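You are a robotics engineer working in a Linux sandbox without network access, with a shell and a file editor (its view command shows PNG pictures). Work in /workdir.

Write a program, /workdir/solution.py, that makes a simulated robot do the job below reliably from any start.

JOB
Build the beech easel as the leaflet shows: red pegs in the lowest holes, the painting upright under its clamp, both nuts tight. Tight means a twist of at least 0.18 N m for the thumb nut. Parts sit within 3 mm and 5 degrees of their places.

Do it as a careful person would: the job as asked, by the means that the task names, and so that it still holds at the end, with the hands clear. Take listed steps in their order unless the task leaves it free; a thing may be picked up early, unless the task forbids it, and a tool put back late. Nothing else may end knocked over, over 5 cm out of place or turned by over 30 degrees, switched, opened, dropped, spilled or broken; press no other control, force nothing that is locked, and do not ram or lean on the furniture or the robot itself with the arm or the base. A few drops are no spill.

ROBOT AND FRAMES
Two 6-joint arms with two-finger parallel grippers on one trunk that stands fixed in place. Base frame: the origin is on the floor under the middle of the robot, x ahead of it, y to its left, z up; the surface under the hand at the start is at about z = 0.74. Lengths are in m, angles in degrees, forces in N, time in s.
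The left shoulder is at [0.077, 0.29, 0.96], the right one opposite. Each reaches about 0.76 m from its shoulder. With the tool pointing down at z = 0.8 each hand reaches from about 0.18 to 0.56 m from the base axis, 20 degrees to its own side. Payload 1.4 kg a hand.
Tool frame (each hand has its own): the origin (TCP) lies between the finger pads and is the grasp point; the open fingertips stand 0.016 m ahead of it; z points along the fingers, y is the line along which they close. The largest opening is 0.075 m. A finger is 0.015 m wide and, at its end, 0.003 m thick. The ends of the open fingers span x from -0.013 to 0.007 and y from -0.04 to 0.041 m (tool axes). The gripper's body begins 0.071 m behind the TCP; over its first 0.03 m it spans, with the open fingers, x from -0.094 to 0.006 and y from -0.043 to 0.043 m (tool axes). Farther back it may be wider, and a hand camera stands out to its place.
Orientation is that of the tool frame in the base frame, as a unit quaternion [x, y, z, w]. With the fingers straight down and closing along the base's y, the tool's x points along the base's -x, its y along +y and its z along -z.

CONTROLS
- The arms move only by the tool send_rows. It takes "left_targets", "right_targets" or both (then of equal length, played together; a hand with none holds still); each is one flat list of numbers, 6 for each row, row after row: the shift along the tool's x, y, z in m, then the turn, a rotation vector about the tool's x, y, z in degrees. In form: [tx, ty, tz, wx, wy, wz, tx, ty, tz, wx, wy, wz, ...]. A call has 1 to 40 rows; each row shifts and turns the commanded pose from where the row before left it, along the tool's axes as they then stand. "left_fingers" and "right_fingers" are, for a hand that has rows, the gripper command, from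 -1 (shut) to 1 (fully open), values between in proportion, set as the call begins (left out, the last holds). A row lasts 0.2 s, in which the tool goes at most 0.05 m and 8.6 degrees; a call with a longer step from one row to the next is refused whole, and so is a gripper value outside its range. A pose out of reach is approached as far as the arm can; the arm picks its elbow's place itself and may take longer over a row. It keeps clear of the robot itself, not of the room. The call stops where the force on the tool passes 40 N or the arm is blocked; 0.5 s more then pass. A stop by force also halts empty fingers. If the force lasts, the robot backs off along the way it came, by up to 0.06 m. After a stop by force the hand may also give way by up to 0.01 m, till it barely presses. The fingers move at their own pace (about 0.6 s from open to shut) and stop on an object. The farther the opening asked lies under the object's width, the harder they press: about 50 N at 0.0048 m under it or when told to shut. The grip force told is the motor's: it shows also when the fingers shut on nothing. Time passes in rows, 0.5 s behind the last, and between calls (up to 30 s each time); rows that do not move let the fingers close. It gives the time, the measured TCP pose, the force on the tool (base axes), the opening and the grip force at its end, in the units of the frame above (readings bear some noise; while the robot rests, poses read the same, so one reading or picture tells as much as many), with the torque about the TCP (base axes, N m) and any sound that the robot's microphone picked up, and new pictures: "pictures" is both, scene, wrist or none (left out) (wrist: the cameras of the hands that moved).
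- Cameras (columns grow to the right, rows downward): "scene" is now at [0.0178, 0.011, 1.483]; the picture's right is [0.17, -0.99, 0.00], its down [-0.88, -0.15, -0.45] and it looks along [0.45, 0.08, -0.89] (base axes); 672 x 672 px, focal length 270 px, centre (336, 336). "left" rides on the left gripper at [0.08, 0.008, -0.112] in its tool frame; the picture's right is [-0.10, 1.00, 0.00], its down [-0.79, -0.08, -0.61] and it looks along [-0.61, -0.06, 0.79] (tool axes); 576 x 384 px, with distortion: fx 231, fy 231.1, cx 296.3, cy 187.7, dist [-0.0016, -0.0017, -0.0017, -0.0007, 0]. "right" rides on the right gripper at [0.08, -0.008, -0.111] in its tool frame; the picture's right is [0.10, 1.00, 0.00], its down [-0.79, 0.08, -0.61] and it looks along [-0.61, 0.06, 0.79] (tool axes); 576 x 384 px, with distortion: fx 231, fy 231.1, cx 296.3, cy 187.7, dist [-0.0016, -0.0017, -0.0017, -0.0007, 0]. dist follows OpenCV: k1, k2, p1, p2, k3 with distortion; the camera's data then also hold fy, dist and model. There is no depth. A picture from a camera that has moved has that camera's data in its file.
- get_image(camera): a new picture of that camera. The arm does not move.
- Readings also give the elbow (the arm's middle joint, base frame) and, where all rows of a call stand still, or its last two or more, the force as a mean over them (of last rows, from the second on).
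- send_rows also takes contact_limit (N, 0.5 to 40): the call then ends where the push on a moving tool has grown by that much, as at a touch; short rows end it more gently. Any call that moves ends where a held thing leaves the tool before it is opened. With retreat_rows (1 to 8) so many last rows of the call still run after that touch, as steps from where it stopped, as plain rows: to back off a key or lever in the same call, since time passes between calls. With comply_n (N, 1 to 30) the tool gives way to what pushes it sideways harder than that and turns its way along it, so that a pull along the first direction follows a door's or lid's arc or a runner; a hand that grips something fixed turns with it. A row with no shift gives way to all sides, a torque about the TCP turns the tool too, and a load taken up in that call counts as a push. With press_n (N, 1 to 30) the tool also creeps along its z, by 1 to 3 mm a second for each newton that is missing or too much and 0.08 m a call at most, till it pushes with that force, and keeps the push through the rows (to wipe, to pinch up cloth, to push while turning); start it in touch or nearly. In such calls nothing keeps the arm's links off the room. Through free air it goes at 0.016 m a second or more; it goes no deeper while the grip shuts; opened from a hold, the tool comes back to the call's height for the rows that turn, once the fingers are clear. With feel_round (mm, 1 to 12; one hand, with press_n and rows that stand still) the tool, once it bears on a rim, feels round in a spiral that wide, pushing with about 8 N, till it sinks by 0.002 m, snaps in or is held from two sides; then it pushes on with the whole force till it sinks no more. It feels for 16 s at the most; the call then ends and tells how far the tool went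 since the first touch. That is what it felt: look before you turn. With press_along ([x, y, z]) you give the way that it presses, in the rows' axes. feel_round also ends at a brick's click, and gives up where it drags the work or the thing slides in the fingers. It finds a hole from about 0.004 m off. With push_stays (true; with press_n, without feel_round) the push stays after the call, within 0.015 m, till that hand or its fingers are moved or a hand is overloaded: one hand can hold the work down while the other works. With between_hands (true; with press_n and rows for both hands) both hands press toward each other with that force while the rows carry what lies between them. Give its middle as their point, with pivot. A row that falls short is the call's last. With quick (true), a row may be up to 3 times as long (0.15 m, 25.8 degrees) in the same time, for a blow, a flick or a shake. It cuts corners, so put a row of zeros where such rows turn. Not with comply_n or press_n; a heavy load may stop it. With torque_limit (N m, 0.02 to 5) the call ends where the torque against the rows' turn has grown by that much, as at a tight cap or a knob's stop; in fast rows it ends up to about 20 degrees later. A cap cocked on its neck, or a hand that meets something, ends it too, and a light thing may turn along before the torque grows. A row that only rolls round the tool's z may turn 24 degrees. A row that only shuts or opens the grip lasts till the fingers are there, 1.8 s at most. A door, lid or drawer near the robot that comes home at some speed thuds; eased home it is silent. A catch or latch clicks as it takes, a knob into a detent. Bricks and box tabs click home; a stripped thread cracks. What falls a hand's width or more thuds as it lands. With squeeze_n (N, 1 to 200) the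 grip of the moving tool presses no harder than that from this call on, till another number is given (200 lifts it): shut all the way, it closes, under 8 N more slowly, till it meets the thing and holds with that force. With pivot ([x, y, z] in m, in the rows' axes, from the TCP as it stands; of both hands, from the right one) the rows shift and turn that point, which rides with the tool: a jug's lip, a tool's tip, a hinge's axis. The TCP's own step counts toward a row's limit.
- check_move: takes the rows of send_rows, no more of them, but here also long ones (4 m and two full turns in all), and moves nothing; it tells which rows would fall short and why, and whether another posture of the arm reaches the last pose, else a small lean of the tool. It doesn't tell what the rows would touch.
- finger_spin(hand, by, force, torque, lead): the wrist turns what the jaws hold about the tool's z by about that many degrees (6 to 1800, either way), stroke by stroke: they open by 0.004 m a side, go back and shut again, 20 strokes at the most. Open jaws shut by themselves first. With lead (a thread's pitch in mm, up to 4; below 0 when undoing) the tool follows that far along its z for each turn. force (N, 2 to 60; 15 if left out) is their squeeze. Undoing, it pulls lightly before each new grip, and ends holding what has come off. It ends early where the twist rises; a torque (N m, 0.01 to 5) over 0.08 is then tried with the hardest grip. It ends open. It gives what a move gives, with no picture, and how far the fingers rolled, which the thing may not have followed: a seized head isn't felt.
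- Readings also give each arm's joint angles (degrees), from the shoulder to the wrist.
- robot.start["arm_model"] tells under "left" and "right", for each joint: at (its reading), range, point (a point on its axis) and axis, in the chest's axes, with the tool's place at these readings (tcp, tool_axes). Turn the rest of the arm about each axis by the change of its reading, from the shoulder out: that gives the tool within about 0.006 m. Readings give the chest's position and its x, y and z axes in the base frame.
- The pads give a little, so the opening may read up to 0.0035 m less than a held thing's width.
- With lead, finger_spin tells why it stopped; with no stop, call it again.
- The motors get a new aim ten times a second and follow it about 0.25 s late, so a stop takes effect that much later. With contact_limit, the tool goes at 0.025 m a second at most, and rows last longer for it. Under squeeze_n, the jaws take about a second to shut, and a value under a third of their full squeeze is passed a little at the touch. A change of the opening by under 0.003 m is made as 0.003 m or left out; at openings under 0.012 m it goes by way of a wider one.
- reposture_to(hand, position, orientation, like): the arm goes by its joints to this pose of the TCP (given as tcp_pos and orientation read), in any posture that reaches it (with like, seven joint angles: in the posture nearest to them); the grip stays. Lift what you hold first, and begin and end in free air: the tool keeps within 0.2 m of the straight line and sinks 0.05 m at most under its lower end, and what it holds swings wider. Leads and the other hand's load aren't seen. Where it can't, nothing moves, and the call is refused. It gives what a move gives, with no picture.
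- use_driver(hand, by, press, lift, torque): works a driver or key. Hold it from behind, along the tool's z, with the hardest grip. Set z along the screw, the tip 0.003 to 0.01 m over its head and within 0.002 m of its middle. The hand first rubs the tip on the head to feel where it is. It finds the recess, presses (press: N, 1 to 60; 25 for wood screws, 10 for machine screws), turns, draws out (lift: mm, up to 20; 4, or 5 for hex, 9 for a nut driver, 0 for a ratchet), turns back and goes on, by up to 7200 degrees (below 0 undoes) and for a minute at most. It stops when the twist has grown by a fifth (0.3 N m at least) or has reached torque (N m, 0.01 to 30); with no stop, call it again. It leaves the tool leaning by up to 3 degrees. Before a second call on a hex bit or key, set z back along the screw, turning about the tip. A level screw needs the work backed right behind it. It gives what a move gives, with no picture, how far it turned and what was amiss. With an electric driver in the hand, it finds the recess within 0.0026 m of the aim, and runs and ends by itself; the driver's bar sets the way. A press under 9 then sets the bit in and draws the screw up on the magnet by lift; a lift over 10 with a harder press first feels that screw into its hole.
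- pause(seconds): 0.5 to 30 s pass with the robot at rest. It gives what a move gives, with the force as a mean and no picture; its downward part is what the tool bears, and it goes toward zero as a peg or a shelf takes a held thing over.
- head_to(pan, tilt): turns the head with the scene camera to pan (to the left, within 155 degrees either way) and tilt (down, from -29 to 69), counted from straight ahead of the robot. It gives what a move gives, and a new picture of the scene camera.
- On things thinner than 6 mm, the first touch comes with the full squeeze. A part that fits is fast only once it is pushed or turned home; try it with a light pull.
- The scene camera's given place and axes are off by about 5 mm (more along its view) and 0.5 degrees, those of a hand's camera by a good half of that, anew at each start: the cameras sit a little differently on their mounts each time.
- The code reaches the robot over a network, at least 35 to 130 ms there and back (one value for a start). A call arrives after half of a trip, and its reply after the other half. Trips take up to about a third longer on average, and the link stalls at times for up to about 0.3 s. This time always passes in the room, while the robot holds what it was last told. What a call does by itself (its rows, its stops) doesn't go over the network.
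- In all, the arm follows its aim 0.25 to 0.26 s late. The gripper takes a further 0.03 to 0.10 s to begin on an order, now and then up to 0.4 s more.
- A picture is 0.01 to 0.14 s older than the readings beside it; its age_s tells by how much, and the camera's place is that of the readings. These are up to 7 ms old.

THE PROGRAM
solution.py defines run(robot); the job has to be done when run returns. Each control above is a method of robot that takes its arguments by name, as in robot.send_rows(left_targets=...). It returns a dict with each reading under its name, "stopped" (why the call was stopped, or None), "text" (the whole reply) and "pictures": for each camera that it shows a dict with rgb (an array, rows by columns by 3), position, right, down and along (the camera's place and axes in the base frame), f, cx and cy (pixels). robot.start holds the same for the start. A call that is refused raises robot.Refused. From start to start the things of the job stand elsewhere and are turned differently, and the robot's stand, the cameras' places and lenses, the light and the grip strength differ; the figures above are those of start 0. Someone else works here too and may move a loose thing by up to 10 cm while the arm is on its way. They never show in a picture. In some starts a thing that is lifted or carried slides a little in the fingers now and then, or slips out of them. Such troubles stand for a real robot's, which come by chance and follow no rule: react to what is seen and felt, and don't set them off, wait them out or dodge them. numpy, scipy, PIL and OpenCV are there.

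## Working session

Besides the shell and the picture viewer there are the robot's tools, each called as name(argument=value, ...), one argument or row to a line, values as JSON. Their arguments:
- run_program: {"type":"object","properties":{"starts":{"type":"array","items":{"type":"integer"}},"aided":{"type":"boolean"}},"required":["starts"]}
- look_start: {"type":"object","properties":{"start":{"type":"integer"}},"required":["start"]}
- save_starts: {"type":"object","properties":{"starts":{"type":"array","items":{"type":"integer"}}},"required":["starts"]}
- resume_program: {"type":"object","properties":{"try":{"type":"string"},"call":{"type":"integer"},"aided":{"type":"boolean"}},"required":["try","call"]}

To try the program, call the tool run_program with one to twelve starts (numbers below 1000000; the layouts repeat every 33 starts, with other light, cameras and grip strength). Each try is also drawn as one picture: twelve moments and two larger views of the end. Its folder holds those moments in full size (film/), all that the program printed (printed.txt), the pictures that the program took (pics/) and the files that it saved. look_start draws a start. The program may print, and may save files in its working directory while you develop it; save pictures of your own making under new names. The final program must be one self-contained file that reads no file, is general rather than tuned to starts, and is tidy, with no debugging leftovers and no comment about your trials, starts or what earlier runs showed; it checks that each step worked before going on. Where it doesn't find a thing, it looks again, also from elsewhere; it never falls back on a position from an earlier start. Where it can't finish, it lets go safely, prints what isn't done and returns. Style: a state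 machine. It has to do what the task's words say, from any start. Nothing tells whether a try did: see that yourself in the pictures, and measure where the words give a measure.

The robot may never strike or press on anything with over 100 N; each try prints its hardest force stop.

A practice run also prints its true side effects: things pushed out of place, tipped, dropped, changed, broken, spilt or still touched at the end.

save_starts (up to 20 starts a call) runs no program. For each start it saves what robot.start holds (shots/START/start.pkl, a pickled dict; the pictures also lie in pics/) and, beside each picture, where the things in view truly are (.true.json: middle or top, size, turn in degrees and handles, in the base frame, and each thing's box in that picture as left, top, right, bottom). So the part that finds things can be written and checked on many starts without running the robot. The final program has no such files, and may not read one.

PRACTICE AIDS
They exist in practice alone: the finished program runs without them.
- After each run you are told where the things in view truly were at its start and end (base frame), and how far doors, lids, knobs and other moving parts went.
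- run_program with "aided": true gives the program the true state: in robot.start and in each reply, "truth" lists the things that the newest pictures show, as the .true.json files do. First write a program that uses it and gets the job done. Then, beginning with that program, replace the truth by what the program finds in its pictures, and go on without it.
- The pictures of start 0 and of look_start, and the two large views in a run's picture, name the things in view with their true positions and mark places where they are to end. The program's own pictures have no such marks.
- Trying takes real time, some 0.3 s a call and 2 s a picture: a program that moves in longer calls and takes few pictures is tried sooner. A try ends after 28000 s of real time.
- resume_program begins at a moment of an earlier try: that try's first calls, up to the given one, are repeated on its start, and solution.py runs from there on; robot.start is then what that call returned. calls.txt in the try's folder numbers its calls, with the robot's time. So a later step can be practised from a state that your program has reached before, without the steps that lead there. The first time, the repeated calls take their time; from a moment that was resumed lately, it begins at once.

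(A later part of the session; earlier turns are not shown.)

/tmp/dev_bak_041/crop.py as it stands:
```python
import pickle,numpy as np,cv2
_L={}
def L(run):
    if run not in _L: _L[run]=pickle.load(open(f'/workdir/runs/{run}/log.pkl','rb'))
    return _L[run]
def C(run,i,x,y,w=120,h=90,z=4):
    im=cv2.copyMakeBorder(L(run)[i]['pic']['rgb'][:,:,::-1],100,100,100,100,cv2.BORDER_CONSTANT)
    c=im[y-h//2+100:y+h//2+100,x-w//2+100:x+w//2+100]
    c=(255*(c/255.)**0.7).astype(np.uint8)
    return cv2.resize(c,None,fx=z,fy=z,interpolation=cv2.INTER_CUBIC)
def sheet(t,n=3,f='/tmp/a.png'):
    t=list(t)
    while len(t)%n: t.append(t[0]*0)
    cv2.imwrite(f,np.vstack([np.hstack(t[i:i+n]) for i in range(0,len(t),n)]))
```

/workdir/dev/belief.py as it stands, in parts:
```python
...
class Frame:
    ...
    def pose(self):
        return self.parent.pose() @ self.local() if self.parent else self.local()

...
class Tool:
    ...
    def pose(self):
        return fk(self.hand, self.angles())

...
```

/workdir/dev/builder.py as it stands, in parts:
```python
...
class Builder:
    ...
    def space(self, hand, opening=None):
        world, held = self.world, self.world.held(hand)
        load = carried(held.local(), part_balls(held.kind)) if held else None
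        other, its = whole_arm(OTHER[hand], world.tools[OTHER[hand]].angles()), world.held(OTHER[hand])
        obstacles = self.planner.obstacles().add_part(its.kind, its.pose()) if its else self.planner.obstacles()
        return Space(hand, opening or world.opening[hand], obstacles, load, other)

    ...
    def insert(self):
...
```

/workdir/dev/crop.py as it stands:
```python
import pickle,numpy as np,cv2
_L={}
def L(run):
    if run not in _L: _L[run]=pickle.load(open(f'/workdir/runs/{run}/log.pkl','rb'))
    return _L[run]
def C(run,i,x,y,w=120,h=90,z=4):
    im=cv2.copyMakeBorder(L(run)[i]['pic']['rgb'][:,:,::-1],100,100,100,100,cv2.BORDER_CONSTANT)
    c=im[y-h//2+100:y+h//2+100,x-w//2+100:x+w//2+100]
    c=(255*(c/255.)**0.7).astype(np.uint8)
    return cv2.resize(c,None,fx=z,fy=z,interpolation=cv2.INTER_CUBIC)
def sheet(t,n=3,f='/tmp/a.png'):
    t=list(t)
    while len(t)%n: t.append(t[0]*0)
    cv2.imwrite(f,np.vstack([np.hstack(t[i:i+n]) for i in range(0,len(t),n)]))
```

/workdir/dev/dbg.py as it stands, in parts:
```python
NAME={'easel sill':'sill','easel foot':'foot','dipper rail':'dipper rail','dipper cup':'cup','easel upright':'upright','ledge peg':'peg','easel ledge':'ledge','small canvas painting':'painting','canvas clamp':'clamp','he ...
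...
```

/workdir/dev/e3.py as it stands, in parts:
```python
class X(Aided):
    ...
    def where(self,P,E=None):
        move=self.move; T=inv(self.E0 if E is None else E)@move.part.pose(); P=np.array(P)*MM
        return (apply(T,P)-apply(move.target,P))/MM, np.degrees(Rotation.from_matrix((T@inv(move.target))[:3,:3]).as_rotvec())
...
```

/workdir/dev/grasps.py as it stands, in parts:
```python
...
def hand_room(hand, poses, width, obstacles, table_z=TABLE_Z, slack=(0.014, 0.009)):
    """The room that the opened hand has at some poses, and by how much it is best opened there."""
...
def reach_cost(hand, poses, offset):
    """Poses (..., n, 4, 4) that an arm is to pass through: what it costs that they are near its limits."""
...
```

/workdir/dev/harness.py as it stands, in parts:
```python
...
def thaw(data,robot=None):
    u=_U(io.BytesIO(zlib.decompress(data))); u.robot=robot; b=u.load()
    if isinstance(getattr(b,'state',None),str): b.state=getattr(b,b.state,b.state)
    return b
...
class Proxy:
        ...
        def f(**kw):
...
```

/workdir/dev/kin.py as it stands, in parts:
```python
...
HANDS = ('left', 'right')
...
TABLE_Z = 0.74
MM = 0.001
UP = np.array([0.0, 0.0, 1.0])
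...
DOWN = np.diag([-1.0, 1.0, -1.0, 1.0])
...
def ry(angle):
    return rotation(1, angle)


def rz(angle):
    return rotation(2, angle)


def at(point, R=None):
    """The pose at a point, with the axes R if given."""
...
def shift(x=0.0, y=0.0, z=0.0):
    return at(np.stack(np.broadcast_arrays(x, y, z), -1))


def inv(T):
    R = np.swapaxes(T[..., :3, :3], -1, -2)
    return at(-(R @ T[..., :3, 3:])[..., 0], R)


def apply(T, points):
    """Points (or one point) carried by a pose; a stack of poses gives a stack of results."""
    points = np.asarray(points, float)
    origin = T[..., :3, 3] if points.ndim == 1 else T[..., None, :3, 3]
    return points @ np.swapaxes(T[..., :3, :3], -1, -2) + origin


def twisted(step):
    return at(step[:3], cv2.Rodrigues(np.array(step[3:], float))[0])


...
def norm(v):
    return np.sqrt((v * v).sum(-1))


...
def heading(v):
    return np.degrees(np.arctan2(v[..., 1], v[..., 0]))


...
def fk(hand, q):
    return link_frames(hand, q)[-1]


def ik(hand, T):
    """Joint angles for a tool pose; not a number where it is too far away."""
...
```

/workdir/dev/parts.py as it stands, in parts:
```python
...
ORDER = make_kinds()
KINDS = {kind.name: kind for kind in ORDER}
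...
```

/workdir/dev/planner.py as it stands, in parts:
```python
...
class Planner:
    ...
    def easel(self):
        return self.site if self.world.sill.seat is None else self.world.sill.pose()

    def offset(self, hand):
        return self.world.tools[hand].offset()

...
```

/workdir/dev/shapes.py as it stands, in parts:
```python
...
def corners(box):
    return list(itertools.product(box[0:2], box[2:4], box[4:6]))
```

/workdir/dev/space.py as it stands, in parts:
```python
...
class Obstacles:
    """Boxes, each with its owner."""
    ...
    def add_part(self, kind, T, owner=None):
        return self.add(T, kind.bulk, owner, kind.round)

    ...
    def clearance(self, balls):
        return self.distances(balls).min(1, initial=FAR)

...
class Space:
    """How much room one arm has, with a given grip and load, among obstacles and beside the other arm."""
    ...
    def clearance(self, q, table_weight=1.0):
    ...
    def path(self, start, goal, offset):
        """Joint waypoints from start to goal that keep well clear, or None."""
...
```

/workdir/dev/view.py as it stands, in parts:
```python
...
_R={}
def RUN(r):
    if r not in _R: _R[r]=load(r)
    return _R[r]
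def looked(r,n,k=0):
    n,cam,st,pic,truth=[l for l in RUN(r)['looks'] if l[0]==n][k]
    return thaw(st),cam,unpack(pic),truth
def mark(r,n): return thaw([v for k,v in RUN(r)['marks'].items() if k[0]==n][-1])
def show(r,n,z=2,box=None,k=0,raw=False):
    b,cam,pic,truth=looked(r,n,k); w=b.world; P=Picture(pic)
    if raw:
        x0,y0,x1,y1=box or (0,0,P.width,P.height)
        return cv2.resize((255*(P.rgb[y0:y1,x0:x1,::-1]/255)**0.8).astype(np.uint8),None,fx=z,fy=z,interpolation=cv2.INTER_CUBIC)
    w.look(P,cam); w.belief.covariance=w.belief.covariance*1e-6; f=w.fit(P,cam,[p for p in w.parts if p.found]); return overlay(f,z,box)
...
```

View /tmp/a.png

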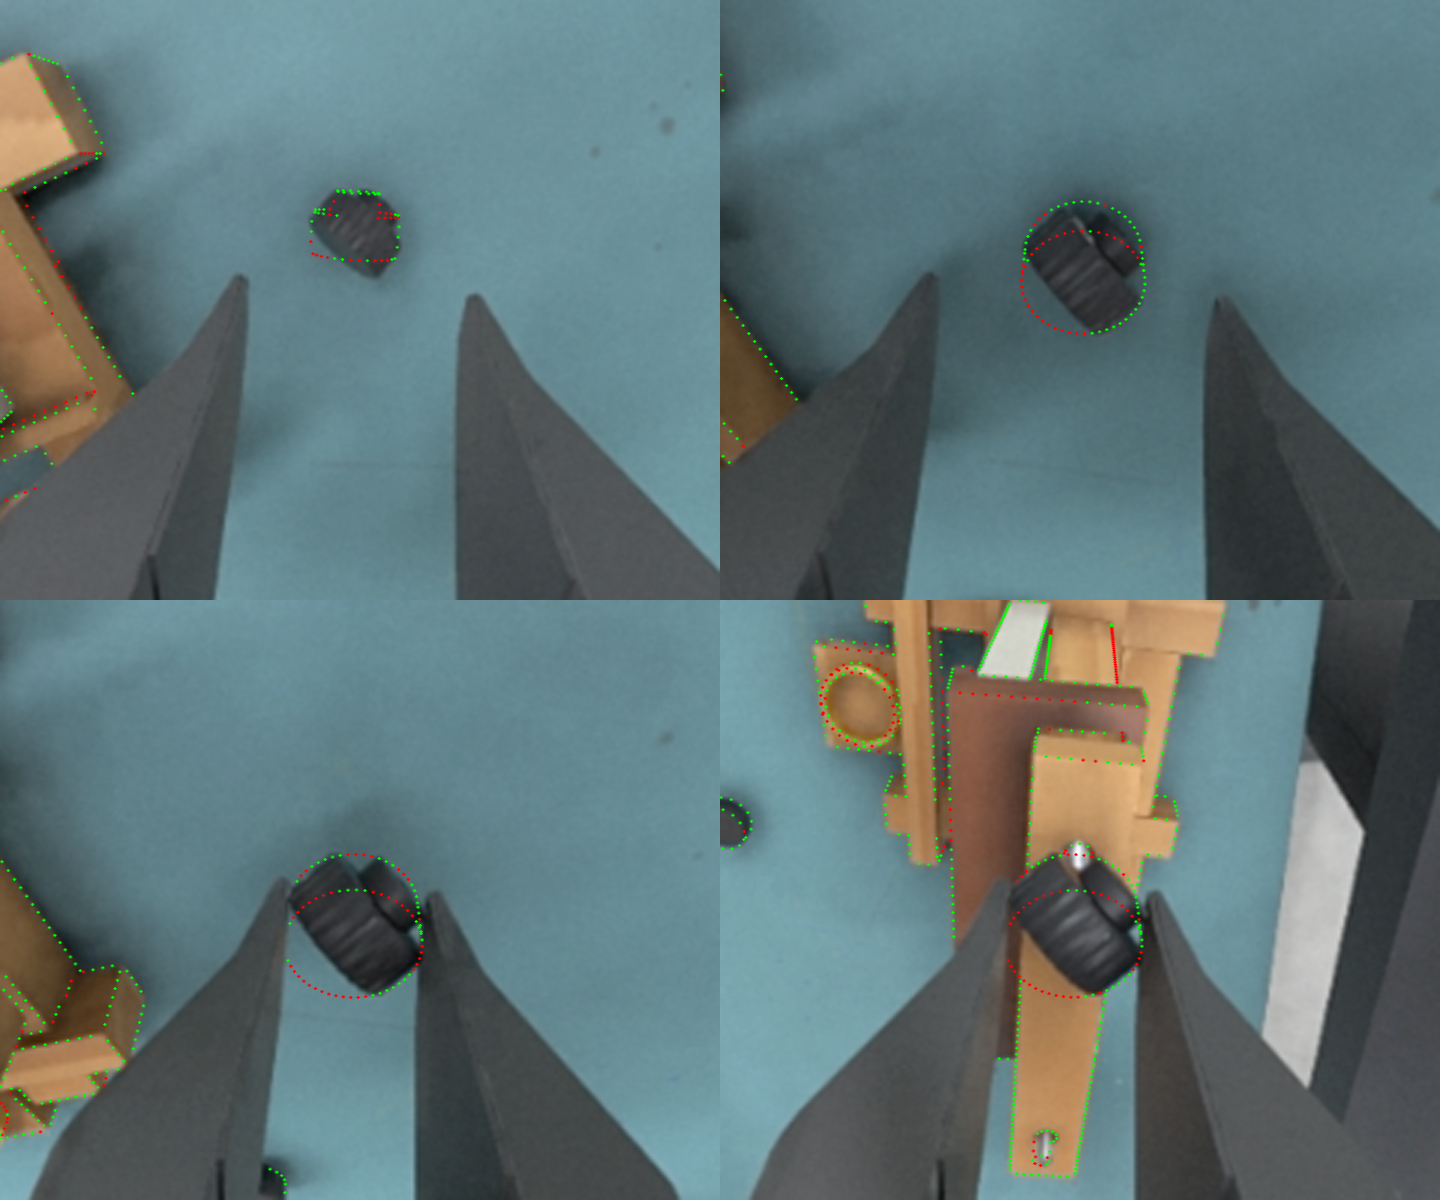

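```bash
cd /workdir/dev; cat > /tmp/a.py <<'E'
import sys; sys.path.insert(0,'/workdir/dev')
from view import *
r='044_start17'
last=None
for n,cam,st,pic,T in RUN(r)['looks']:
    if not T or n<200 or n>700: continue
    S=[t for t in T if t['name']=='easel sill']
    o=' '.join('%s z%.0f t%s'%(t['name'][6:10],(t['centre'][2]-0.74)*1000,t.get('tilt')) for t in T if any(k in t['name'] for k in ('sill','foot','dipper')) and 'cup' not in t['name'])
    if o!=last: print(n,cam,o)
    last=o
E
python3 /tmp/a.py | head -90; grep -h "nut:" ../runs/044_start*/out.txt | grep "look#" | sed 's/.*nut:\([0-9.]*\).*/\1/' | sort | uniq -c | awk '{printf "%s:%s ",$2,$1}'
```

```text
200 left sill z14 t0 foot z14 t0 foot z14 t0  rai z14 t0
205 left sill z14 t0 foot z48 t0 foot z14 t0  rai z14 t0
206 left sill z14 t0 foot z75 t11 foot z14 t0  rai z14 t0
210 left sill z14 t0 foot z53 t12 foot z14 t0  rai z14 t0
218 left sill z14 t0 foot z36 t8 foot z14 t0  rai z14 t0
221 left sill z14 t0 foot z37 t8 foot z14 t0  rai z14 t0
233 left sill z14 t0 foot z32 t6 foot z14 t0  rai z14 t0
236 left sill z14 t0 foot z36 t7 foot z14 t0  rai z14 t0
246 left sill z14 t0 foot z30 t3 foot z14 t0  rai z14 t0
249 left sill z14 t0 foot z37 t7 foot z14 t0  rai z14 t0
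261 left sill z14 t0 foot z24 t3 foot z14 t0  rai z14 t0
263 left sill z14 t0 foot z14 t0 foot z14 t0  rai z14 t0
277 left sill z14 t0 foot z14 t0 foot z14 t0  rai z45 t1
278 left sill z14 t0 foot z14 t0 foot z14 t0  rai z82 t7
282 left sill z14 t0 foot z14 t0 foot z14 t0  rai z53 t7
290 left sill z14 t0 foot z14 t0 foot z14 t0  rai z47 t7
294 left sill z14 t0 foot z14 t0 foot z14 t0  rai z55 t7
306 left sill z14 t0 foot z14 t0 foot z14 t0  rai z46 t6
311 left sill z14 t0 foot z14 t0 foot z14 t0  rai z56 t7
326 left sill z14 t0 foot z14 t0 foot z14 t0  rai z46 t6
330 left sill z14 t0 foot z14 t0 foot z14 t0  rai z57 t7
339 left sill z14 t0 foot z14 t0 foot z14 t0  rai z47 t7
344 left sill z14 t0 foot z14 t0 foot z14 t0  rai z55 t7
353 left sill z14 t0 foot z14 t0 foot z14 t0  rai z41 t1
357 left sill z14 t0 foot z14 t0 foot z14 t0  rai z55 t8
369 left sill z14 t0 foot z14 t0 foot z14 t0  rai z47 t6
374 left sill z14 t0 foot z14 t0 foot z14 t0  rai z52 t7
382 left sill z14 t0 foot z14 t0 foot z14 t0  rai z42 t2
388 left sill z14 t0 foot z14 t0 foot z14 t0  rai z64 t2
389 left sill z14 t0 foot z14 t0 foot z14 t0  rai z35 t3
393 left sill z14 t0 foot z14 t0 foot z14 t0  rai z14 t0
400 left sill z14 t0 foot z14 t0 foot z14 t0  rai z47 t0
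401 left sill z14 t0 foot z14 t0 foot z14 t0  rai z79 t6
403 right sill z14 t0 foot z14 t0 foot z14 t0  rai z80 t6
405 left sill z14 t0 foot z14 t0 foot z14 t0  rai z53 t7
413 left sill z14 t0 foot z14 t0 foot z14 t0  rai z40 t3
416 left sill z14 t0 foot z14 t0 foot z14 t2  rai z43 t7
426 left sill z14 t0 foot z14 t1 foot z14 t0  rai z31 t1
427 right sill z14 t0 foot z14 t0 foot z14 t0  rai z31 t1
429 left sill z14 t0 foot z14 t0 foot z14 t0  rai z35 t10
441 left sill z14 t0 foot z14 t0 foot z14 t0  rai z21 t0
443 left sill z14 t0 foot z14 t0 foot z14 t0  rai z18 t0
447 left sill z14 t0 foot z14 t0 foot z14 t0  rai z18 t1
472 left sill z14 t0 foot z14 t0 foot z14 t0  rai z18 t0
488 left sill z14 t0 foot z14 t0 foot z14 t0  rai z17 t2
491 right sill z14 t0 foot z14 t0 foot z14 t0  rai z18 t1
508 left sill z14 t0 foot z14 t0 foot z14 t0  rai z17 t2
543 right sill z14 t0 foot z14 t0 foot z14 t0  rai z17 t3
558 left sill z14 t0 foot z14 t0 foot z14 t0  rai z18 t1
560 left sill z14 t0 foot z14 t0 foot z14 t0  rai z17 t2
588 left sill z14 t0 foot z14 t0 foot z14 t0  rai z17 t3
590 left sill z14 t0 foot z14 t0 foot z14 t0  rai z17 t2
636 left sill z14 t0 foot z14 t0 foot z14 t0  rai z17 t3
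638 left sill z14 t0 foot z14 t0 foot z14 t0  rai z17 t2
685 left sill z14 t0 foot z22 t6 foot z14 t0  rai z18 t3
689 left sill z14 t0 foot z25 t8 foot z14 t0  rai z18 t4
696 left sill z14 t0 foot z28 t10 foot z14 t0  rai z19 t6
700 left sill z14 t0 foot z25 t8 foot z14 t0  rai z19 t5
0.00:11 0.01:11 0.02:6 0.03:4 0.04:5 0.06:2 0.07:1 0.08:2 0.09:2 0.10:1 0.12:2 0.13:2 0.14:1 0.15:1 0.16:1 0.17:3 0.18:1 0.19:2 0.20:1 0.21:1 0.23:1 0.24:1 0.34:1 0.36:2 0.37:4 0.38:4 0.39:5 0.40:12 0.41:11 0.42:6 0.43:3 0.45:1 0.46:3 0.47:3 0.48:3 0.49:3 0.50:3 0.51:5 0.52:1 0.53:2 0.54:4 0.55:3 0.56:6 0.57:6 0.58:4 0.59:1 0.60:3 0.61:3 0.62:6 0.63:6 0.64:6 0.65:8 0.66:14 0.67:13 0.68:15 0.69:15 0.70:17 0.71:9 0.72:6 0.73:8 0.74:19 0.75:12 0.76:10 0.77:5 0.78:5 0.79:9 0.80:8 0.81:6 0.82:5 0.83:3 0.84:3 0.85:7 0.86:2 0.87:4 0.89:2 0.91:3 0.92:1 0.93:1 
```

```bash
cd /workdir; awk '/^#660 /,/^#700 /' runs/044_start17/out.txt | cut -c1-200 | head -60; cd dev; python3 view.py 044_start17 668 671 683 685; python3 - <<'E'
import sys; sys.path.insert(0,'/workdir/dev')
from view import *
print([(l[0],l[1]) for l in RUN('044_start17')['looks'] if 655<l[0]<700])
E
```

```text
#660 1699s approach ledge left seat 0
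  look#662 ledg:0.85 err [ 2.4 -0.3  0.3] sill [ 4. -2.  0.]
  look#663 ledg:0.83 err [ 2.4 -0.1  0.3] sill [ 4. -2.  0.]
#663 1715s take ledge left seat 0
  settle 4.8 2.6 1.7 1.5 [ 0.3  0.3  1.2  0.6 -0.  -0.1]
  #669 stopped in row 5 (left hand): the held thing left the tool; the commanded pose is now the measured one
Trouble: the left arm stopped: stopped in row 5 (left hand): the held thing left the tool; the commanded pose is now the measured one.
#669 1727s recover ledge left seat 0
#671 1729s search 
  look#674  
  find scene ledg:0.98@[ 0.52 -0.2 ] up[0 0 1]
#674 1743s choose 
#674 1743s approach ledge left seat 0
  look#676 ledg:0.85 err [2.7 0.8 0.3] sill [ 4. -2.  0.]
  look#677 ledg:0.86 err [2.6 0.9 0.3] sill [ 4. -2.  0.]
#677 1760s take ledge left seat 0
  settle 5.3 3.7 1.9 1.8 1.8 [ 1.3 -0.1  0.7  0.9 -0.2 -0.4]
  look#684 ledg:0.74 err [ 3.1 -0.2  1. ] sill [ 4. -2.  0.]
#684 1773s offer ledge left seat 0
  look#685 upri:0.01 ledg:0.15 pain:0.39 err [-4.3 -0.6 16.6] sill [ 4. -2.  0.]
#685 1782s look_on ledge left seat 0
  eye2#687 ledg:0.61 err [ 0.6 -1.6  0.1] sill [ 4. -2.  0.]
#687 1797s align ledge left seat 0
  look#689 ledg:0.63 err [-4.  -1.1  0.9] sill [ 4. -4.  0.]
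  eye2#690 peg:0.25 ledg:0.62 err [-0.3 -1.3  0.4] sill [ 5. -2.  0.]
#690 1802s insert ledge left seat 0
   #694 r0 -0 -0 194.7 / 0 0 0  at 0.7 -0.9 193.5 / -0.1 -0.5 0.3  F -0 0 -2
   #695 r0 -0 -0 178.2 / 0 0 0  at -2.8 2.3 183.3 / 0.7 0.9 -0.1  F 0 1 0
  look#696 ledg:0.63 pain:0.13 err [-2.3 -1.5 -0.1] sill [  0. -24.   0.]
  eye2#697 peg:0.24 ledg:0.62 err [ 1.2 -0.1  0.5] sill [ 5. -3.  0.]
   #697 r0 SEEN h=188.2  at 6.1 1.4 187.2 / 1.2 1 -9.1  F 0 2 -0
#697 1817s withdraw ledge left seat 0
#698 1822s offer ledge left seat 0
#698 1822s align ledge left seat 0
  look#700 ledg:0.61 err [-0.1 -0.8 -0.2] sill [ 4. -3.  0.]
  eye2#701 ledg:0.64 err [ 0.3 -1.2 -0.4] sill [ 4. -2.  0.]
#701 1825s insert ledge left seat 0
   #705 r0 -0 -0 194.7 / 0 0 0  at 2.7 12.2 192 / 3.3 -0.6 -0  F -1 0 -1
   #706 r0 -0 -0 178.2 / 0 0 0  at -2.3 8.8 186.4 / 2.6 1.6 -0.5  F 1 0 1
  look#707 ledg:0.55 err [ 0.3 -0.2  0.3] sill [ 4. -1.  0.]
  eye2#708 ledg:0.62 err [ 0.4 -1.  -0.2] sill [ 4. -1.  0.]
   #708 r0 SEEN h=188.1  at 3.1 15.3 186.8 / 3 1.3 -0.5  F -0 2 1
#708 1840s withdraw ledge left seat 0
#709 1843s offer ledge left seat 0
#709 1843s look_on ledge left seat 0
  eye2#710 ledg:0.61 err [ 1.5 -1.2 -0.1] sill [ 5. -1.  0.]
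#710 1845s align ledge left seat 0
  look#712 ledg:0.55 err [-0.3 -0.3 -2. ] sill [ 5. -1.  0.]
  eye2#713 ledg:0.62 err [ 0.2 -0.8  0.1] sill [ 5. -1.  0.]
#713 1848s insert ledge left seat 0
   #717 r0 -0 -0 194.7 / 0 0 0  at 2.3 9.1 193 / 2.4 -0.3 0.1  F -0 1 -1
   #718 r0 -0 -0 178.2 / 0 0 0  at -3.1 6.9 187 / 1.7 2.1 -0.7  F -0 3 1
  look#719 ledg:0.40 err [-0.2  0.7 -1.9] sill [ 3. -1.  0.]
  eye2#720 peg:0.25 ledg:0.60 err [ 0.4 -1.2  0.3] sill [ 4. -2.  0.]
   #720 r0 SEEN h=189.2  at -1.3 14.2 187.1 / 1.7 2.2 -1.4  F 0 1 0
#720 1862s withdraw ledge left seat 0
#721 1866s offer ledge left seat 0
#721 1866s align ledge left seat 0
  look#723 ledg:0.63 err [-0.3 -2.2  0.2] sill [ 4. -1.  0.]
  eye2#724 peg:0.18 ledg:0.63 err [ 0.4 -1.5  0. ] sill [ 4. -0.  0.]
[(658, 'right'), (662, 'left'), (663, 'left'), (674, 'scene'), (676, 'left'), (677, 'left'), (684, 'left'), (685, 'left'), (687, 'right'), (689, 'left'), (690, 'right'), (696, 'left'), (697, 'right')]Traceback (most recent call last):
  File "/workdir/dev/view.py", line 22, in <module>
    sheet([show(r,n,*( (3,(180,60,420,260)) if zoom else (1.4 if len(ns)>1 else 2,None)),raw=raw) for n in ns],min(len(ns),2))
           ~~~~^^^^^^^^^^^^^^^^^^^^^^^^^^^^^^^^^^^^^^^^^^^^^^^^^^^^^^^^^^^^^^^^^^^^^^^^^^^^^^^^^^
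  File "/workdir/dev/view.py", line 14, in show
    b,cam,pic,truth=looked(r,n,k); w=b.world; P=Picture(pic)
                    ~~~~~~^^^^^^^
  File "/workdir/dev/view.py", line 10, in looked
    n,cam,st,pic,truth=[l for l in RUN(r)['looks'] if l[0]==n][k]
                       ~~~~~~~~~~~~~~~~~~~~~~~~~~~~~~~~~~~~~~~^^^
IndexError: list index out of range
```

```bash
cd /workdir/dev; cat > /tmp/a.py <<'E'
import sys; sys.path.insert(0,'/workdir/dev')
from view import *
r='044_start17'
sheet([show(r,n,1.1) for n in (677,684,685,687)],2)
b,cam,pic,truth=looked(r,685); w=b.world
log={l[0]:l for l in RUN(r)['log']}
b0=mark(r,684); b0.world=b0.world
hand='left'
tool=b0.world.tools[hand]
sp=b0.space(hand)
rows=np.array(log[685][2]['left_targets']).reshape(-1,6)
T=fk(hand,b0.arms.aim[hand]); Q=[]
for row in rows:
    T=T@twisted(row*np.repeat([1,math.radians(1)],3)); Q.append(ik(hand,T)+tool.offset())
Q=np.array(Q); print((sp.clearance(Q)*1000).round(0)); print(np.array([fk(hand,q)[:3,3] for q in Q]).round(3)); print(Q.round(0))
print(b0.planner.easel()[:3,3],heading(b0.planner.easel()[:3,0]))
E
python3 /tmp/a.py
```

```text
[34. 35. 37. 39. 41. 45. 50. 50. 50. 50. 50. 50. 50. 50. 50. 50. 50. 50. 50. 46. 41. 39. 39. 39. 40. 41. 41. 39. 36. 36. 21. 28. 30. 25. 34. 34. 34. 33.]
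[[ 0.493 -0.107  0.797]
 [ 0.493 -0.105  0.8  ]
 [ 0.497 -0.098  0.803]
 [ 0.497 -0.095  0.808]
 [ 0.497 -0.089  0.814]
 [ 0.497 -0.083  0.822]
 [ 0.497 -0.074  0.832]
 [ 0.496 -0.063  0.844]
 [ 0.494 -0.051  0.858]
 [ 0.491 -0.037  0.873]
 [ 0.487 -0.021  0.89 ]
 [ 0.482 -0.004  0.908]
 [ 0.477  0.014  0.926]
 [ 0.47   0.033  0.943]
 [ 0.463  0.051  0.96 ]
 [ 0.456  0.069  0.976]
 [ 0.448  0.086  0.991]
 [ 0.442  0.102  1.003]
 [ 0.435  0.115  1.015]
 [ 0.43   0.127  1.024]
 [ 0.425  0.136  1.031]
 [ 0.422  0.144  1.037]
 [ 0.419  0.149  1.041]
 [ 0.417  0.153  1.044]
 [ 0.415  0.156  1.047]
 [ 0.414  0.158  1.048]
 [ 0.409  0.155  1.048]
 [ 0.399  0.162  1.048]
 [ 0.39   0.169  1.049]
 [ 0.388  0.171  1.05 ]
 [ 0.386  0.171  1.034]
 [ 0.376  0.176  1.032]
 [ 0.372  0.178  1.032]
 [ 0.368  0.178  1.029]
 [ 0.369  0.174  1.035]
 [ 0.369  0.174  1.035]
 [ 0.369  0.174  1.035]
 [ 0.367  0.175  1.036]]
[[ 37.  58.  69.  14.  62. -29.]
 [ 37.  57.  70.  14.  62. -28.]
 [ 37.  57.  70.  15.  63. -27.]
 [ 37.  56.  70.  16.  64. -26.]
 [ 37.  55.  70.  17.  66. -24.]
 [ 37.  53.  71.  18.  68. -21.]
 [ 36.  51.  72.  20.  71. -18.]
 [ 36.  49.  72.  22.  74. -14.]
 [ 36.  46.  73.  25.  77. -10.]
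 [ 36.  43.  74.  28.  81.  -5.]
 [ 35.  40.  75.  31.  85.   0.]
 [ 35.  36.  76.  34.  90.   6.]
 [ 35.  33.  78.  37.  94.  12.]
 [ 35.  29.  79.  41.  99.  17.]
 [ 34.  26.  80.  44. 103.  23.]
 [ 34.  23.  81.  47. 108.  28.]
 [ 34.  20.  82.  50. 111.  33.]
 [ 34.  17.  83.  53. 115.  37.]
 [ 33.  15.  84.  55. 118.  41.]
 [ 33.  13.  84.  57. 121.  44.]
 [ 33.  11.  85.  58. 123.  47.]
 [ 33.  10.  85.  59. 124.  49.]
 [ 33.   9.  86.  60. 125.  51.]
 [ 33.   8.  86.  61. 126.  52.]
 [ 33.   8.  86.  61. 127.  52.]
 [ 33.   8.  86.  62. 127.  53.]
 [ 34.   7.  86.  63. 128.  55.]
 [ 35.   7.  86.  66. 131.  61.]
 [ 35.   7.  87.  70. 133.  67.]
 [ 36.   6.  87.  71. 134.  68.]
 [ 36.   9.  87.  73. 135.  72.]
 [ 37.  10.  87.  78. 137.  79.]
 [ 38.  10.  87.  80. 138.  82.]
 [ 39.  11.  87.  82. 139.  86.]
 [ 40.  12.  85.  85. 140.  90.]
 [ 40.  12.  85.  85. 140.  90.]
 [ 40.  12.  85.  85. 140.  90.]
 [ 39.  10.  86.  84. 139.  89.]]
[0.459 0.214 0.74 ] -129.87683753216652
```

View /tmp/a.png

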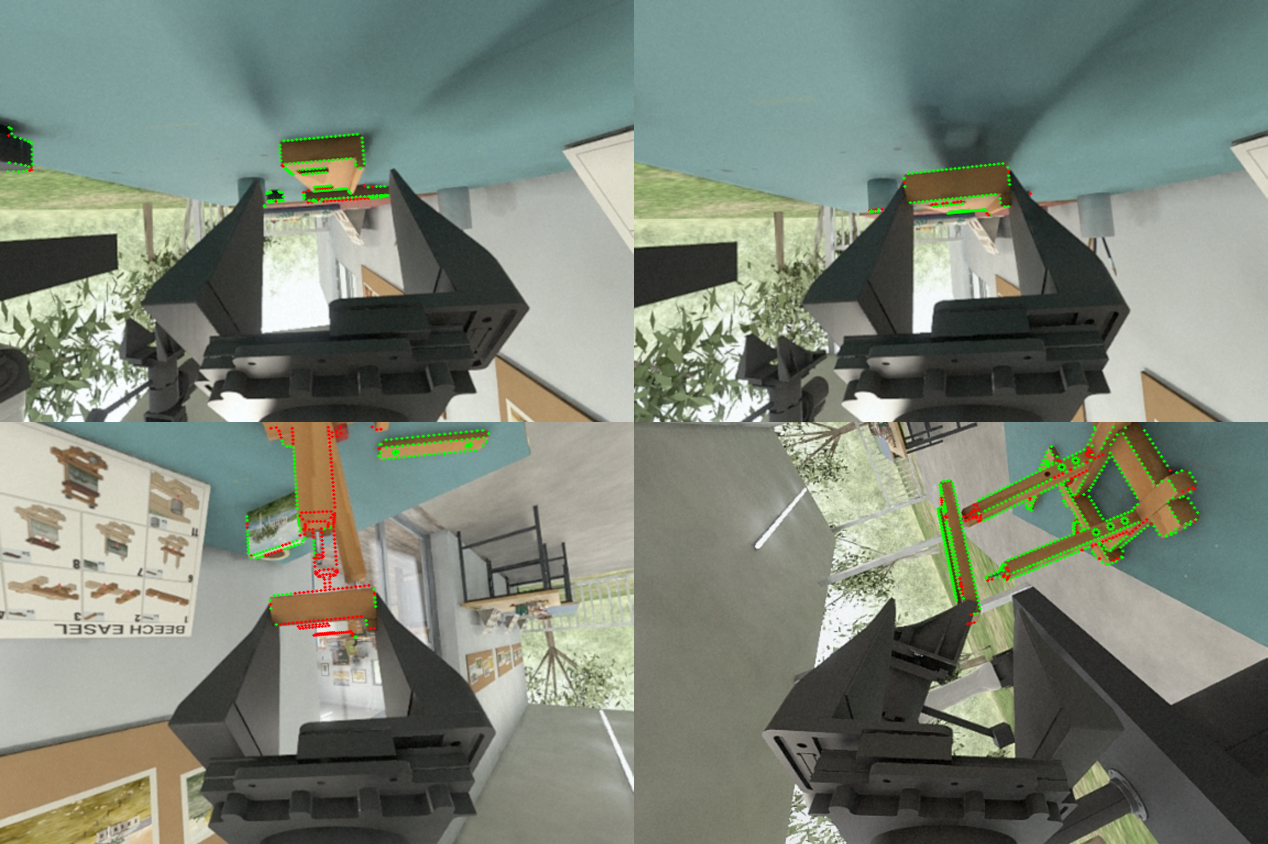

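```bash
cd /workdir/dev; cat > t_hist.py <<'E'
import sys; sys.path.insert(0,'/workdir/dev')
from view import *
def rel(T,ref):
    S=[t for t in T if t['name']=='easel sill']
    if not S: return {}
    yaw=S[0]['yaw']; yaw+=180*(math.cos(math.radians(yaw-ref))<0)
    E=at(np.array(S[0]['centre'])*[1,1,0]+UP*TABLE_Z)@rz(yaw); out={}
    for t in T:
        k=KINDS.get(NAME.get(t['name']))
        if k is None or k.name=='sill': continue
        ds=[(apply(inv(E),t['centre'])-apply(s,k.shape.middle))*1000 for s in k.seats]; i=int(np.argmin(norm(np.array(ds))))
        if norm(ds[i])<30: out[k.name[:4]+str(i)]=(ds[i],t.get('tilt',0),t['yaw']-yaw)
    out['E']=(E[:3,3]*1000,0,yaw)
    return out
if __name__=='__main__':
  for r in sys.argv[2:]:
    R=RUN(r); marks=list(R['marks']); print('==',r); b=thaw(R['marks'][marks[-1]]); ref=heading(b.world.sill.pose()[:3,0]); print('site',b.planner.site[:2,3],heading(b.planner.site[:3,0]))
    state={}; L=[l for l in R['log'] if l[3].get('truth')]; i=0
    for n,name in marks:
        while i<len(L) and L[i][0]<=n: state.update(rel(L[i][3]['truth'],ref)); i+=1
        if name in ('choose','report') and any(k.startswith(sys.argv[1].split(',')[0]) for k in state):
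            print(n,' '.join('%s:%s%s'%(k,','.join('%.0f'%x for x in v[0]),' t%d'%v[1] if 1<v[1]<40 else ' y%d'%v[2] if k=='E' else '') for k,v in sorted(state.items()) if k.startswith(tuple(sys.argv[1].split(',')))))
    del _R[r]
from view import _R
E
sed -i 's/^from view import \*$/from view import *; from view import _R/' t_hist.py; python3 t_hist.py peg,pain,clam,E 044_start0 044_start15 044_start20 044_start21 044_start23 044_start22 2>&1 | sed 's/-0\b/0/g'
```

```text
== 044_start0
site [ 0.304 0.114] 80.0
334 E:316,-108,740 y77 peg0:1,0,0
348 E:316,-108,740 y77 peg0:1,0,0
380 E:315,-108,740 y77 peg0:1,-1,0 peg1:1,0,0
395 E:315,-108,740 y77 peg0:1,-1,0 peg1:1,0,0
451 E:315,-108,740 y77 peg0:1,0,0 peg1:1,0,0
453 E:315,-108,740 y77 peg0:1,0,0 peg1:1,0,0
465 E:315,-108,740 y77 peg0:1,0,0 peg1:1,0,0
497 E:315,-108,740 y77 pain0:0,0,-1 t2 peg0:1,-1,-1 peg1:1,0,0
530 E:315,-108,740 y77 clam0:2,-1,0 t3 pain0:0,0,-1 peg0:1,-1,-1 peg1:1,0,-1
543 E:315,-108,740 y77 clam0:2,-1,0 t3 pain0:0,0,-1 peg0:1,-1,-1 peg1:1,0,-1
568 E:315,-108,740 y77 clam0:2,-1,0 t3 pain0:0,0,-1 peg0:1,-2,-1 peg1:1,-1,-1
709 E:315,-107,740 y77 clam0:0,-1,0 pain0:-1,-1,-1 peg0:0,-5,-1 peg1:0,-5,-1
732 E:315,-107,740 y77 clam0:0,-1,0 pain0:-1,-1,-1 peg0:0,-5,-1 peg1:0,-5,-1
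889 E:314,-105,740 y77 clam0:-1,0,-4 pain0:-1,0,-5 peg0:0,-5,-1 peg1:-1,-16,-4
912 E:314,-105,740 y77 clam0:-1,0,-4 pain0:-1,0,-5 peg0:0,-16,-4 peg1:-1,-16,-4
916 E:314,-105,740 y77 clam0:-1,0,-4 pain0:-1,0,-5 peg0:0,-16,-4 peg1:-1,-16,-4
== 044_start15
site [ 0.264 0.134] 80.0
381 E:271,-122,740 y81 peg0:0,0,0
393 E:271,-122,740 y81 peg0:0,0,0
425 E:271,-122,740 y81 peg0:0,0,0 peg1:0,-1,0
437 E:271,-122,740 y81 peg0:0,0,0 peg1:0,-1,0
458 E:271,-122,740 y81 peg0:0,0,0 peg1:0,-1,0
522 E:271,-122,740 y81 peg0:0,0,0 peg1:0,-1,0
534 E:271,-122,740 y81 peg0:0,0,0 peg1:0,-1,0
593 E:271,-122,740 y81 pain0:2,-1,-1 t3 peg0:0,0,0 peg1:0,-1,0
627 E:271,-122,740 y81 clam0:1,-4,2 t2 pain0:3,-4,-2 t4 peg0:0,0,0 peg1:0,-1,0
643 E:271,-122,740 y81 clam0:1,-4,2 t2 pain0:3,-4,-2 t4 peg0:0,0,0 peg1:0,-1,0
666 E:271,-122,740 y81 clam0:0,0,0 t3 pain0:3,-1,-1 peg0:0,0,0 peg1:0,-1,0
805 E:270,-122,740 y80 clam0:0,0,0 t3 pain0:2,-1,-1 peg0:0,0,0 peg1:0,-1,0
934 E:268,-121,740 y80 clam0:0,0,-1 t2 pain0:2,-1,-2 peg0:0,-5,-1 peg1:0,-1,0
964 E:268,-121,740 y80 clam0:0,1,-2 t2 pain0:1,-1,-3 t2 peg0:1,-15,-4 peg1:1,-1,0
967 E:268,-121,740 y80 clam0:0,1,-2 t2 pain0:1,-1,-3 t2 peg0:1,-15,-4 peg1:1,-1,0
== 044_start20
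site [ 0.274 0.134] 80.0
360 E:284,-131,740 y79 peg0:1,0,0
373 E:284,-131,740 y79 peg0:1,0,0
407 E:284,-131,740 y80 peg0:0,1,0 peg1:0,0,0
419 E:284,-131,740 y80 peg0:0,1,0 peg1:0,0,0
430 E:284,-131,740 y80 peg0:0,1,0 peg1:0,0,0
440 E:284,-131,740 y80 peg0:0,1,0 peg1:0,0,0
493 E:284,-131,740 y80 peg0:0,1,0 peg1:0,0,0
505 E:284,-131,740 y80 peg0:0,1,0 peg1:0,0,0
534 E:284,-131,740 y80 pain0:1,1,-1 t2 peg0:0,1,0 peg1:0,0,0
567 E:284,-131,740 y80 clam0:1,0,0 t3 pain0:1,-1,-1 t2 peg0:0,1,0 peg1:0,0,0
580 E:284,-131,740 y80 clam0:1,0,0 t3 pain0:1,-1,-1 t2 peg0:0,1,0 peg1:0,0,0
602 E:284,-131,740 y80 clam0:1,1,0 t3 pain0:1,0,-1 t2 peg0:0,1,0 peg1:0,0,0
743 E:283,-130,740 y79 clam0:0,-1,0 t2 pain0:1,-1,-1 t2 peg0:0,1,0 peg1:0,0,0
891 E:281,-129,740 y79 clam0:0,-2,-1 pain0:1,-1,-2 peg0:0,1,0 peg1:0,0,0
922 E:281,-129,740 y79 clam0:0,-1,-1 pain0:1,0,-2 peg0:1,-10,-1 peg1:-1,-12,-2
926 E:281,-129,740 y79 clam0:0,-1,-1 pain0:1,0,-2 peg0:1,-10,-1 peg1:-1,-12,-2
== 044_start21
site [0.274 0.1  ] 90.0
355 E:290,102,740 y91 peg1:0,0,0
368 E:290,102,740 y91 peg1:0,0,0
402 E:290,102,740 y91 peg0:-1,1,0 peg1:0,0,0
456 E:290,102,740 y91 peg0:-1,0,0 peg1:-1,0,0
469 E:290,102,740 y91 peg0:-1,0,0 peg1:-1,0,0
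524 E:290,102,740 y91 pain0:-1,1,-1 peg0:-1,-1,-1 peg1:-1,0,0
539 E:290,102,740 y91 pain0:-1,1,-1 peg0:-1,-1,-1 peg1:-1,0,0
575 E:290,102,740 y91 clam0:0,-1,0 t3 pain0:-2,0,-1 peg0:-1,-2,-1 peg1:-1,-1,0
599 E:290,102,740 y91 clam0:0,0,0 t3 pain0:-2,0,-1 peg0:-1,-2,-1 peg1:-1,0,0
793 E:289,101,740 y91 clam0:0,-1,-1 t2 pain0:-3,0,-2 t2 peg0:0,-14,-3 peg1:0,-1,0
1000 E:289,101,740 y91 clam0:0,-1,-2 t4 pain0:-4,-1,-3 t2 peg0:3,-18,-4 peg1:0,-1,0
1041 E:289,102,740 y91 clam0:-1,0,-2 t4 pain0:-4,-1,-3 t2 peg0:2,-18,-4 peg1:-1,0,0
1044 E:289,102,740 y91 clam0:-1,0,-2 t4 pain0:-4,-1,-3 t2 peg0:2,-18,-4 peg1:-1,0,0
== 044_start23
site [ 0.344 0.134] 80.0
407 E:355,-109,740 y77 peg0:1,0,0
419 E:355,-109,740 y77 peg0:1,0,0
452 E:353,-109,740 y78 peg0:0,-1,0 peg1:0,0,0
541 E:353,-109,740 y78 peg0:0,-1,0 peg1:1,-1,0
555 E:353,-109,740 y78 peg0:0,-1,0 peg1:1,-1,0
584 E:353,-109,740 y78 pain0:0,0,-1 t2 peg0:0,-1,0 peg1:1,-1,0
596 E:353,-109,740 y78 pain0:0,0,-1 t2 peg0:0,-1,0 peg1:1,-1,0
607 E:353,-109,740 y78 pain0:0,0,-1 t2 peg0:0,-1,0 peg1:1,-1,0
646 E:353,-109,740 y78 clam0:3,-5,0 t2 pain0:0,-5,-1 t3 peg0:0,-1,0 peg1:1,-1,0
659 E:353,-109,740 y78 clam0:3,-5,0 t2 pain0:0,-5,-1 t3 peg0:0,-1,0 peg1:1,-1,0
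683 E:353,-109,740 y78 clam0:3,-4,0 t2 pain0:0,-4,-1 t3 peg0:0,-1,0 peg1:1,-1,0
821 E:353,-108,740 y77 clam0:0,-1,0 pain0:0,0,-1 peg0:1,-2,0 peg1:1,-1,0
1051 E:353,-108,740 y77 clam0:0,1,-4 pain0:1,1,-5 peg0:0,-6,-1 peg1:-1,-16,-4
1086 E:353,-107,740 y77 clam0:-1,1,-4 pain0:0,1,-5 peg0:0,-16,-4 peg1:-2,-16,-4
1090 E:353,-107,740 y77 clam0:-1,1,-4 pain0:0,1,-5 peg0:0,-16,-4 peg1:-2,-16,-4
== 044_start22
site [ 0.266 0.148] 70.0
447 E:254,-142,740 y64 peg0:0,0,0
460 E:254,-142,740 y64 peg0:0,0,0
493 E:253,-142,740 y65 peg0:0,0,0 peg1:-1,0,0
505 E:253,-142,740 y65 peg0:0,0,0 peg1:-1,0,0
567 E:253,-142,740 y65 peg0:0,0,0 peg1:-1,0,0
579 E:253,-142,740 y65 peg0:0,0,0 peg1:-1,0,0
644 E:253,-142,740 y65 pain0:1,1,-1 t2 peg0:0,-1,-1 peg1:0,1,0
659 E:253,-142,740 y65 pain0:1,1,-1 t2 peg0:0,-1,-1 peg1:0,1,0
695 E:253,-142,740 y65 clam0:1,0,0 t3 pain0:1,-1,-1 t2 peg0:-1,-1,-1 peg1:0,-1,0
707 E:253,-142,740 y65 clam0:1,0,0 t3 pain0:1,-1,-1 t2 peg0:-1,-1,-1 peg1:0,-1,0
730 E:253,-142,740 y65 clam0:1,0,0 t3 pain0:1,0,-1 t2 peg0:-1,-1,-1 peg1:0,-1,0
870 E:252,-142,740 y64 clam0:0,-1,0 pain0:1,0,-1 t2 peg0:1,-3,-1 peg1:0,-1,-1
903 E:252,-142,740 y64 clam0:0,-1,0 pain0:1,0,-1 t2 peg0:1,-3,-1 peg1:0,-1,-1
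905 E:252,-142,740 y64 clam0:0,-1,0 pain0:1,0,-1 t2 peg0:1,-3,-1 peg1:0,-1,-1
906 E:252,-142,740 y64 clam0:0,-1,0 pain0:1,0,-1 t2 peg0:1,-3,-1 peg1:0,-1,-1
907 E:252,-142,740 y64 clam0:0,-1,0 pain0:1,0,-1 t2 peg0:1,-3,-1 peg1:0,-1,-1
```

```bash
cd /workdir/dev; cat > /tmp/a.py <<'E'
import sys; sys.path.insert(0,'/workdir/dev')
from view import *; from view import _R
import time
def pokes(seat,hand):
    kind=KINDS['peg']
    az,pitch,roll=[a.ravel() for a in np.meshgrid(np.arange(-90,91,10.),np.arange(10,61,5.),np.arange(0,360,15.))]
    T=rz(90+az)@ry(pitch-90)@DOWN@rz(roll)
    tips=corners((-5,7,-2.2,2.2,16,16))*MM
    P=apply(T,tips); w=np.exp(P[...,1]/0.0012); c=(P*w[...,None]).sum(1)/w.sum(1)[:,None]; c[:,1]=P[...,1].max(1)
    T=kind.seats[seat]@at(np.array([0,-16,-4])*MM-c)@T
    ob=Obstacles()
    for k in ORDER:
        for i,S in enumerate(k.seats):
            if not(k is kind and i==seat): ob.add_part(k,S)
    room=np.min([hand_room(hand,shift(y=y)@T,np.zeros(len(T)),ob,0.0,(0.0,))[0] for y in (0,-0.015)],0)
    return T,room,az,pitch,roll
t=time.time(); R={(s,h):pokes(s,h) for s in (0,1) for h in HANDS}; print(time.time()-t)
T,room,az,pitch,roll=R[1,'left']
print(T[0,:3,2],az[0],pitch[0])
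print('    ',np.unique(az))
for p in np.unique(pitch): print(p,' '.join('%4.1f'%(1000*room[(pitch==p)&(az==a)].max()) for a in np.unique(az)))
import pickle; pickle.dump(R,open('/tmp/pokes.pkl','wb'))
for s in (0,4,5,15,16,17,18,19,20,21,22,23):
    r='044_start%d'%s; M=RUN(r)['marks']; b=thaw(M[list(M)[-1]]); del _R[r]; E=b.planner.site
    if E is None: continue
    out=[]
    for (seat,h),(T,room,az,pitch,roll) in R.items():
        ok=np.nonzero(room>0.0015)[0]
        ways=E@np.stack([shift(y=-0.02)@T[ok],T[ok]],1)
        c=reach_cost(h,ways,b.planner.offset(h)); f=np.isfinite(c)
        if f.any():
            c[f]+=np.where(Space(h,0,Obstacles()).clearance(ik(h,ways[f,1]))>0.005,0,np.inf)
        tot=c+np.square(np.maximum(0.005-room[ok],0)/0.002); k=tot.argmin()
        out.append('%d%s %.1f (%.1f az%d p%d r%d)'%(seat,h[0],tot[k],room[ok[k]]*1000,az[ok[k]],pitch[ok[k]],roll[ok[k]]) if np.isfinite(tot[k]) else '%d%s -'%(seat,h[0]))
    print(s,E[:2,3],round(heading(E[:3,0])),' | '.join(out))
E
python3 /tmp/a.py; cat kin.py | sed -n 1,155p | grep -n -A12 "LIMITS\|def joint_margin" | head -60
```

```text
10:LIMITS = np.array([[-148, 173], [-88, 118], [24, 175], [-88, 88], [2, 178], [-118, 118]], float)
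11-UPPER_ARM, FOREARM, FOREARM_BEND = 0.264, math.hypot(0.06, 0.245), math.atan2(0.06, 0.245)
12-TABLE_Z = 0.74
13-MM = 0.001
14-UP = np.array([0.0, 0.0, 1.0])
15-SAME = np.eye(4)
16-DOWN = np.diag([-1.0, 1.0, -1.0, 1.0])
17-
18-
19-def rotation(axis, angle):
20-    angle = np.radians(angle)
21-    T = np.zeros(np.shape(angle) + (4, 4))
22-    i, j = (axis + 1) % 3, (axis + 2) % 3
--
151:def joint_margin(q):
152-    """How far the joints are from their stops, from a stretched elbow and from a folded wrist."""
153:    low, high = LIMITS[:, 0] + [60, 0, 6, 0, 12, 0], LIMITS[:, 1] - [60, 0, 0, 0, 12, 0]
154-    return np.nan_to_num(np.minimum(q - low, high - q).min(-1), nan=-99.0)
155-Traceback (most recent call last):
  File "/tmp/a.py", line 17, in <module>
    t=time.time(); R={(s,h):pokes(s,h) for s in (0,1) for h in HANDS}; print(time.time()-t)
                            ~~~~~^^^^^
  File "/tmp/a.py", line 8, in pokes
    tips=corners((-5,7,-2.2,2.2,16,16))*MM
         ~~~~~~~~~~~~~~~~~~~~~~~~~~~~~~^~~
TypeError: can't multiply sequence by non-int of type 'float'
```

```bash
cd /workdir/dev; sed -i 's/tips=corners((-5,7,-2.2,2.2,16,16))\*MM/tips=np.array(corners((-5,7,-2.2,2.2,16,16)))*MM/' /tmp/a.py; python3 /tmp/a.py
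```

```text
3.025277853012085
[ 0.985  0.    -0.174] -90.0 10.0
     [-90. -80. -70. -60. -50. -40. -30. -20. -10.   0.  10.  20.  30.  40.  50.  60.  70.  80.  90.]
10.0 -14.3 -12.7 -9.8 -15.9 -15.9 -8.4 -3.1  4.2  4.5  4.6  3.6  3.6  3.8  5.3  4.2  2.2 -0.3 -1.5 -2.8
15.0 -11.0 -8.6 -7.0 -8.0 -12.1 -6.6  2.0  5.8  6.3  6.5  4.9  4.6  5.2  4.8  3.3  1.2 -1.2 -2.8 -4.9
20.0 -10.9 -6.4 -6.1 -1.2 -5.2 -1.7  1.5  4.7  5.2  5.3  4.3  3.9  4.1  3.6  2.7  1.0 -1.9 -3.9 -6.4
25.0 -10.9 -8.2 -3.9 -3.5  0.5  0.9  1.8  3.5  4.0  4.2  4.0  3.3  2.9  2.5  1.9  0.2 -0.7 -3.2 -5.6
30.0 -14.7 -9.6 -4.5 -2.3  0.4  1.4  1.7  2.4  2.9  3.1  2.9  2.3  1.9  1.4  0.9 -0.0 -1.3 -4.9 -5.4
35.0 -15.9 -10.2 -6.4 -4.0 -0.5  0.5  0.5  1.6  2.0  2.0  1.8  1.6  1.4  1.0  0.3 -1.0 -2.8 -4.9 -6.3
40.0 -13.2 -14.0 -7.1 -4.5 -2.1 -0.5  0.1  1.1  1.7  1.5  1.6  1.5  1.6  1.2 -0.4 -1.7 -3.9 -5.5 -7.2
45.0 -13.2 -14.2 -11.5 -5.8 -3.1 -1.1 -1.2  0.5  1.1  1.4  1.1  1.0  0.6  0.2 -1.3 -2.6 -4.8 -6.4 -6.6
50.0 -13.2 -15.2 -12.9 -7.1 -4.2 -2.0 -2.0 -1.6 -0.3 -0.2  0.1 -0.0 -0.4 -0.8 -2.1 -3.2 -5.4 -6.7 -6.6
55.0 -15.1 -15.2 -10.8 -7.7 -5.5 -3.4 -2.2 -2.0 -2.1 -1.8 -1.5 -1.6 -1.5 -1.6 -3.0 -4.1 -5.9 -6.9 -7.0
60.0 -12.6 -13.1 -14.7 -10.0 -7.1 -4.8 -3.7 -2.7 -2.8 -2.8 -2.8 -2.7 -2.7 -2.5 -3.8 -4.9 -5.8 -7.2 -7.4
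0 [ 0.304 -0.114] 80 0l - | 0r - | 1l - | 1r -
4 [ 0.294 -0.134] 80 0l - | 0r - | 1l - | 1r -
5 [ 0.264 -0.134] 80 0l - | 0r 4.4 (1.6 az-30 p40 r150) | 1l - | 1r -
15 [ 0.264 -0.134] 80 0l - | 0r 3.6 (1.6 az-30 p40 r150) | 1l - | 1r -
16 [ 0.264 -0.134] 80 0l - | 0r 3.2 (1.6 az-30 p40 r150) | 1l - | 1r -
17 [0.458 0.217] -130 0l 0.0 (5.3 az0 p20 r270) | 0r - | 1l 2.5 (1.8 az0 p35 r270) | 1r -
18 [ 0.264 -0.134] 80 0l - | 0r 3.7 (1.6 az-30 p40 r150) | 1l - | 1r -
19 [ 0.458 -0.383] -130 0l 0.0 (5.3 az-40 p10 r75) | 0r 0.0 (5.3 az0 p20 r270) | 1l 3.1 (2.0 az-30 p15 r60) | 1r 2.5 (1.8 az0 p35 r270)
20 [ 0.274 -0.134] 80 0l - | 0r - | 1l - | 1r -
21 [0.274 0.1  ] 90 0l - | 0r - | 1l - | 1r -
22 [ 0.266 -0.148] 70 0l - | 0r 2.2 (2.7 az-50 p20 r90) | 1l - | 1r -
23 [ 0.344 -0.134] 80 0l - | 0r - | 1l - | 1r -
```

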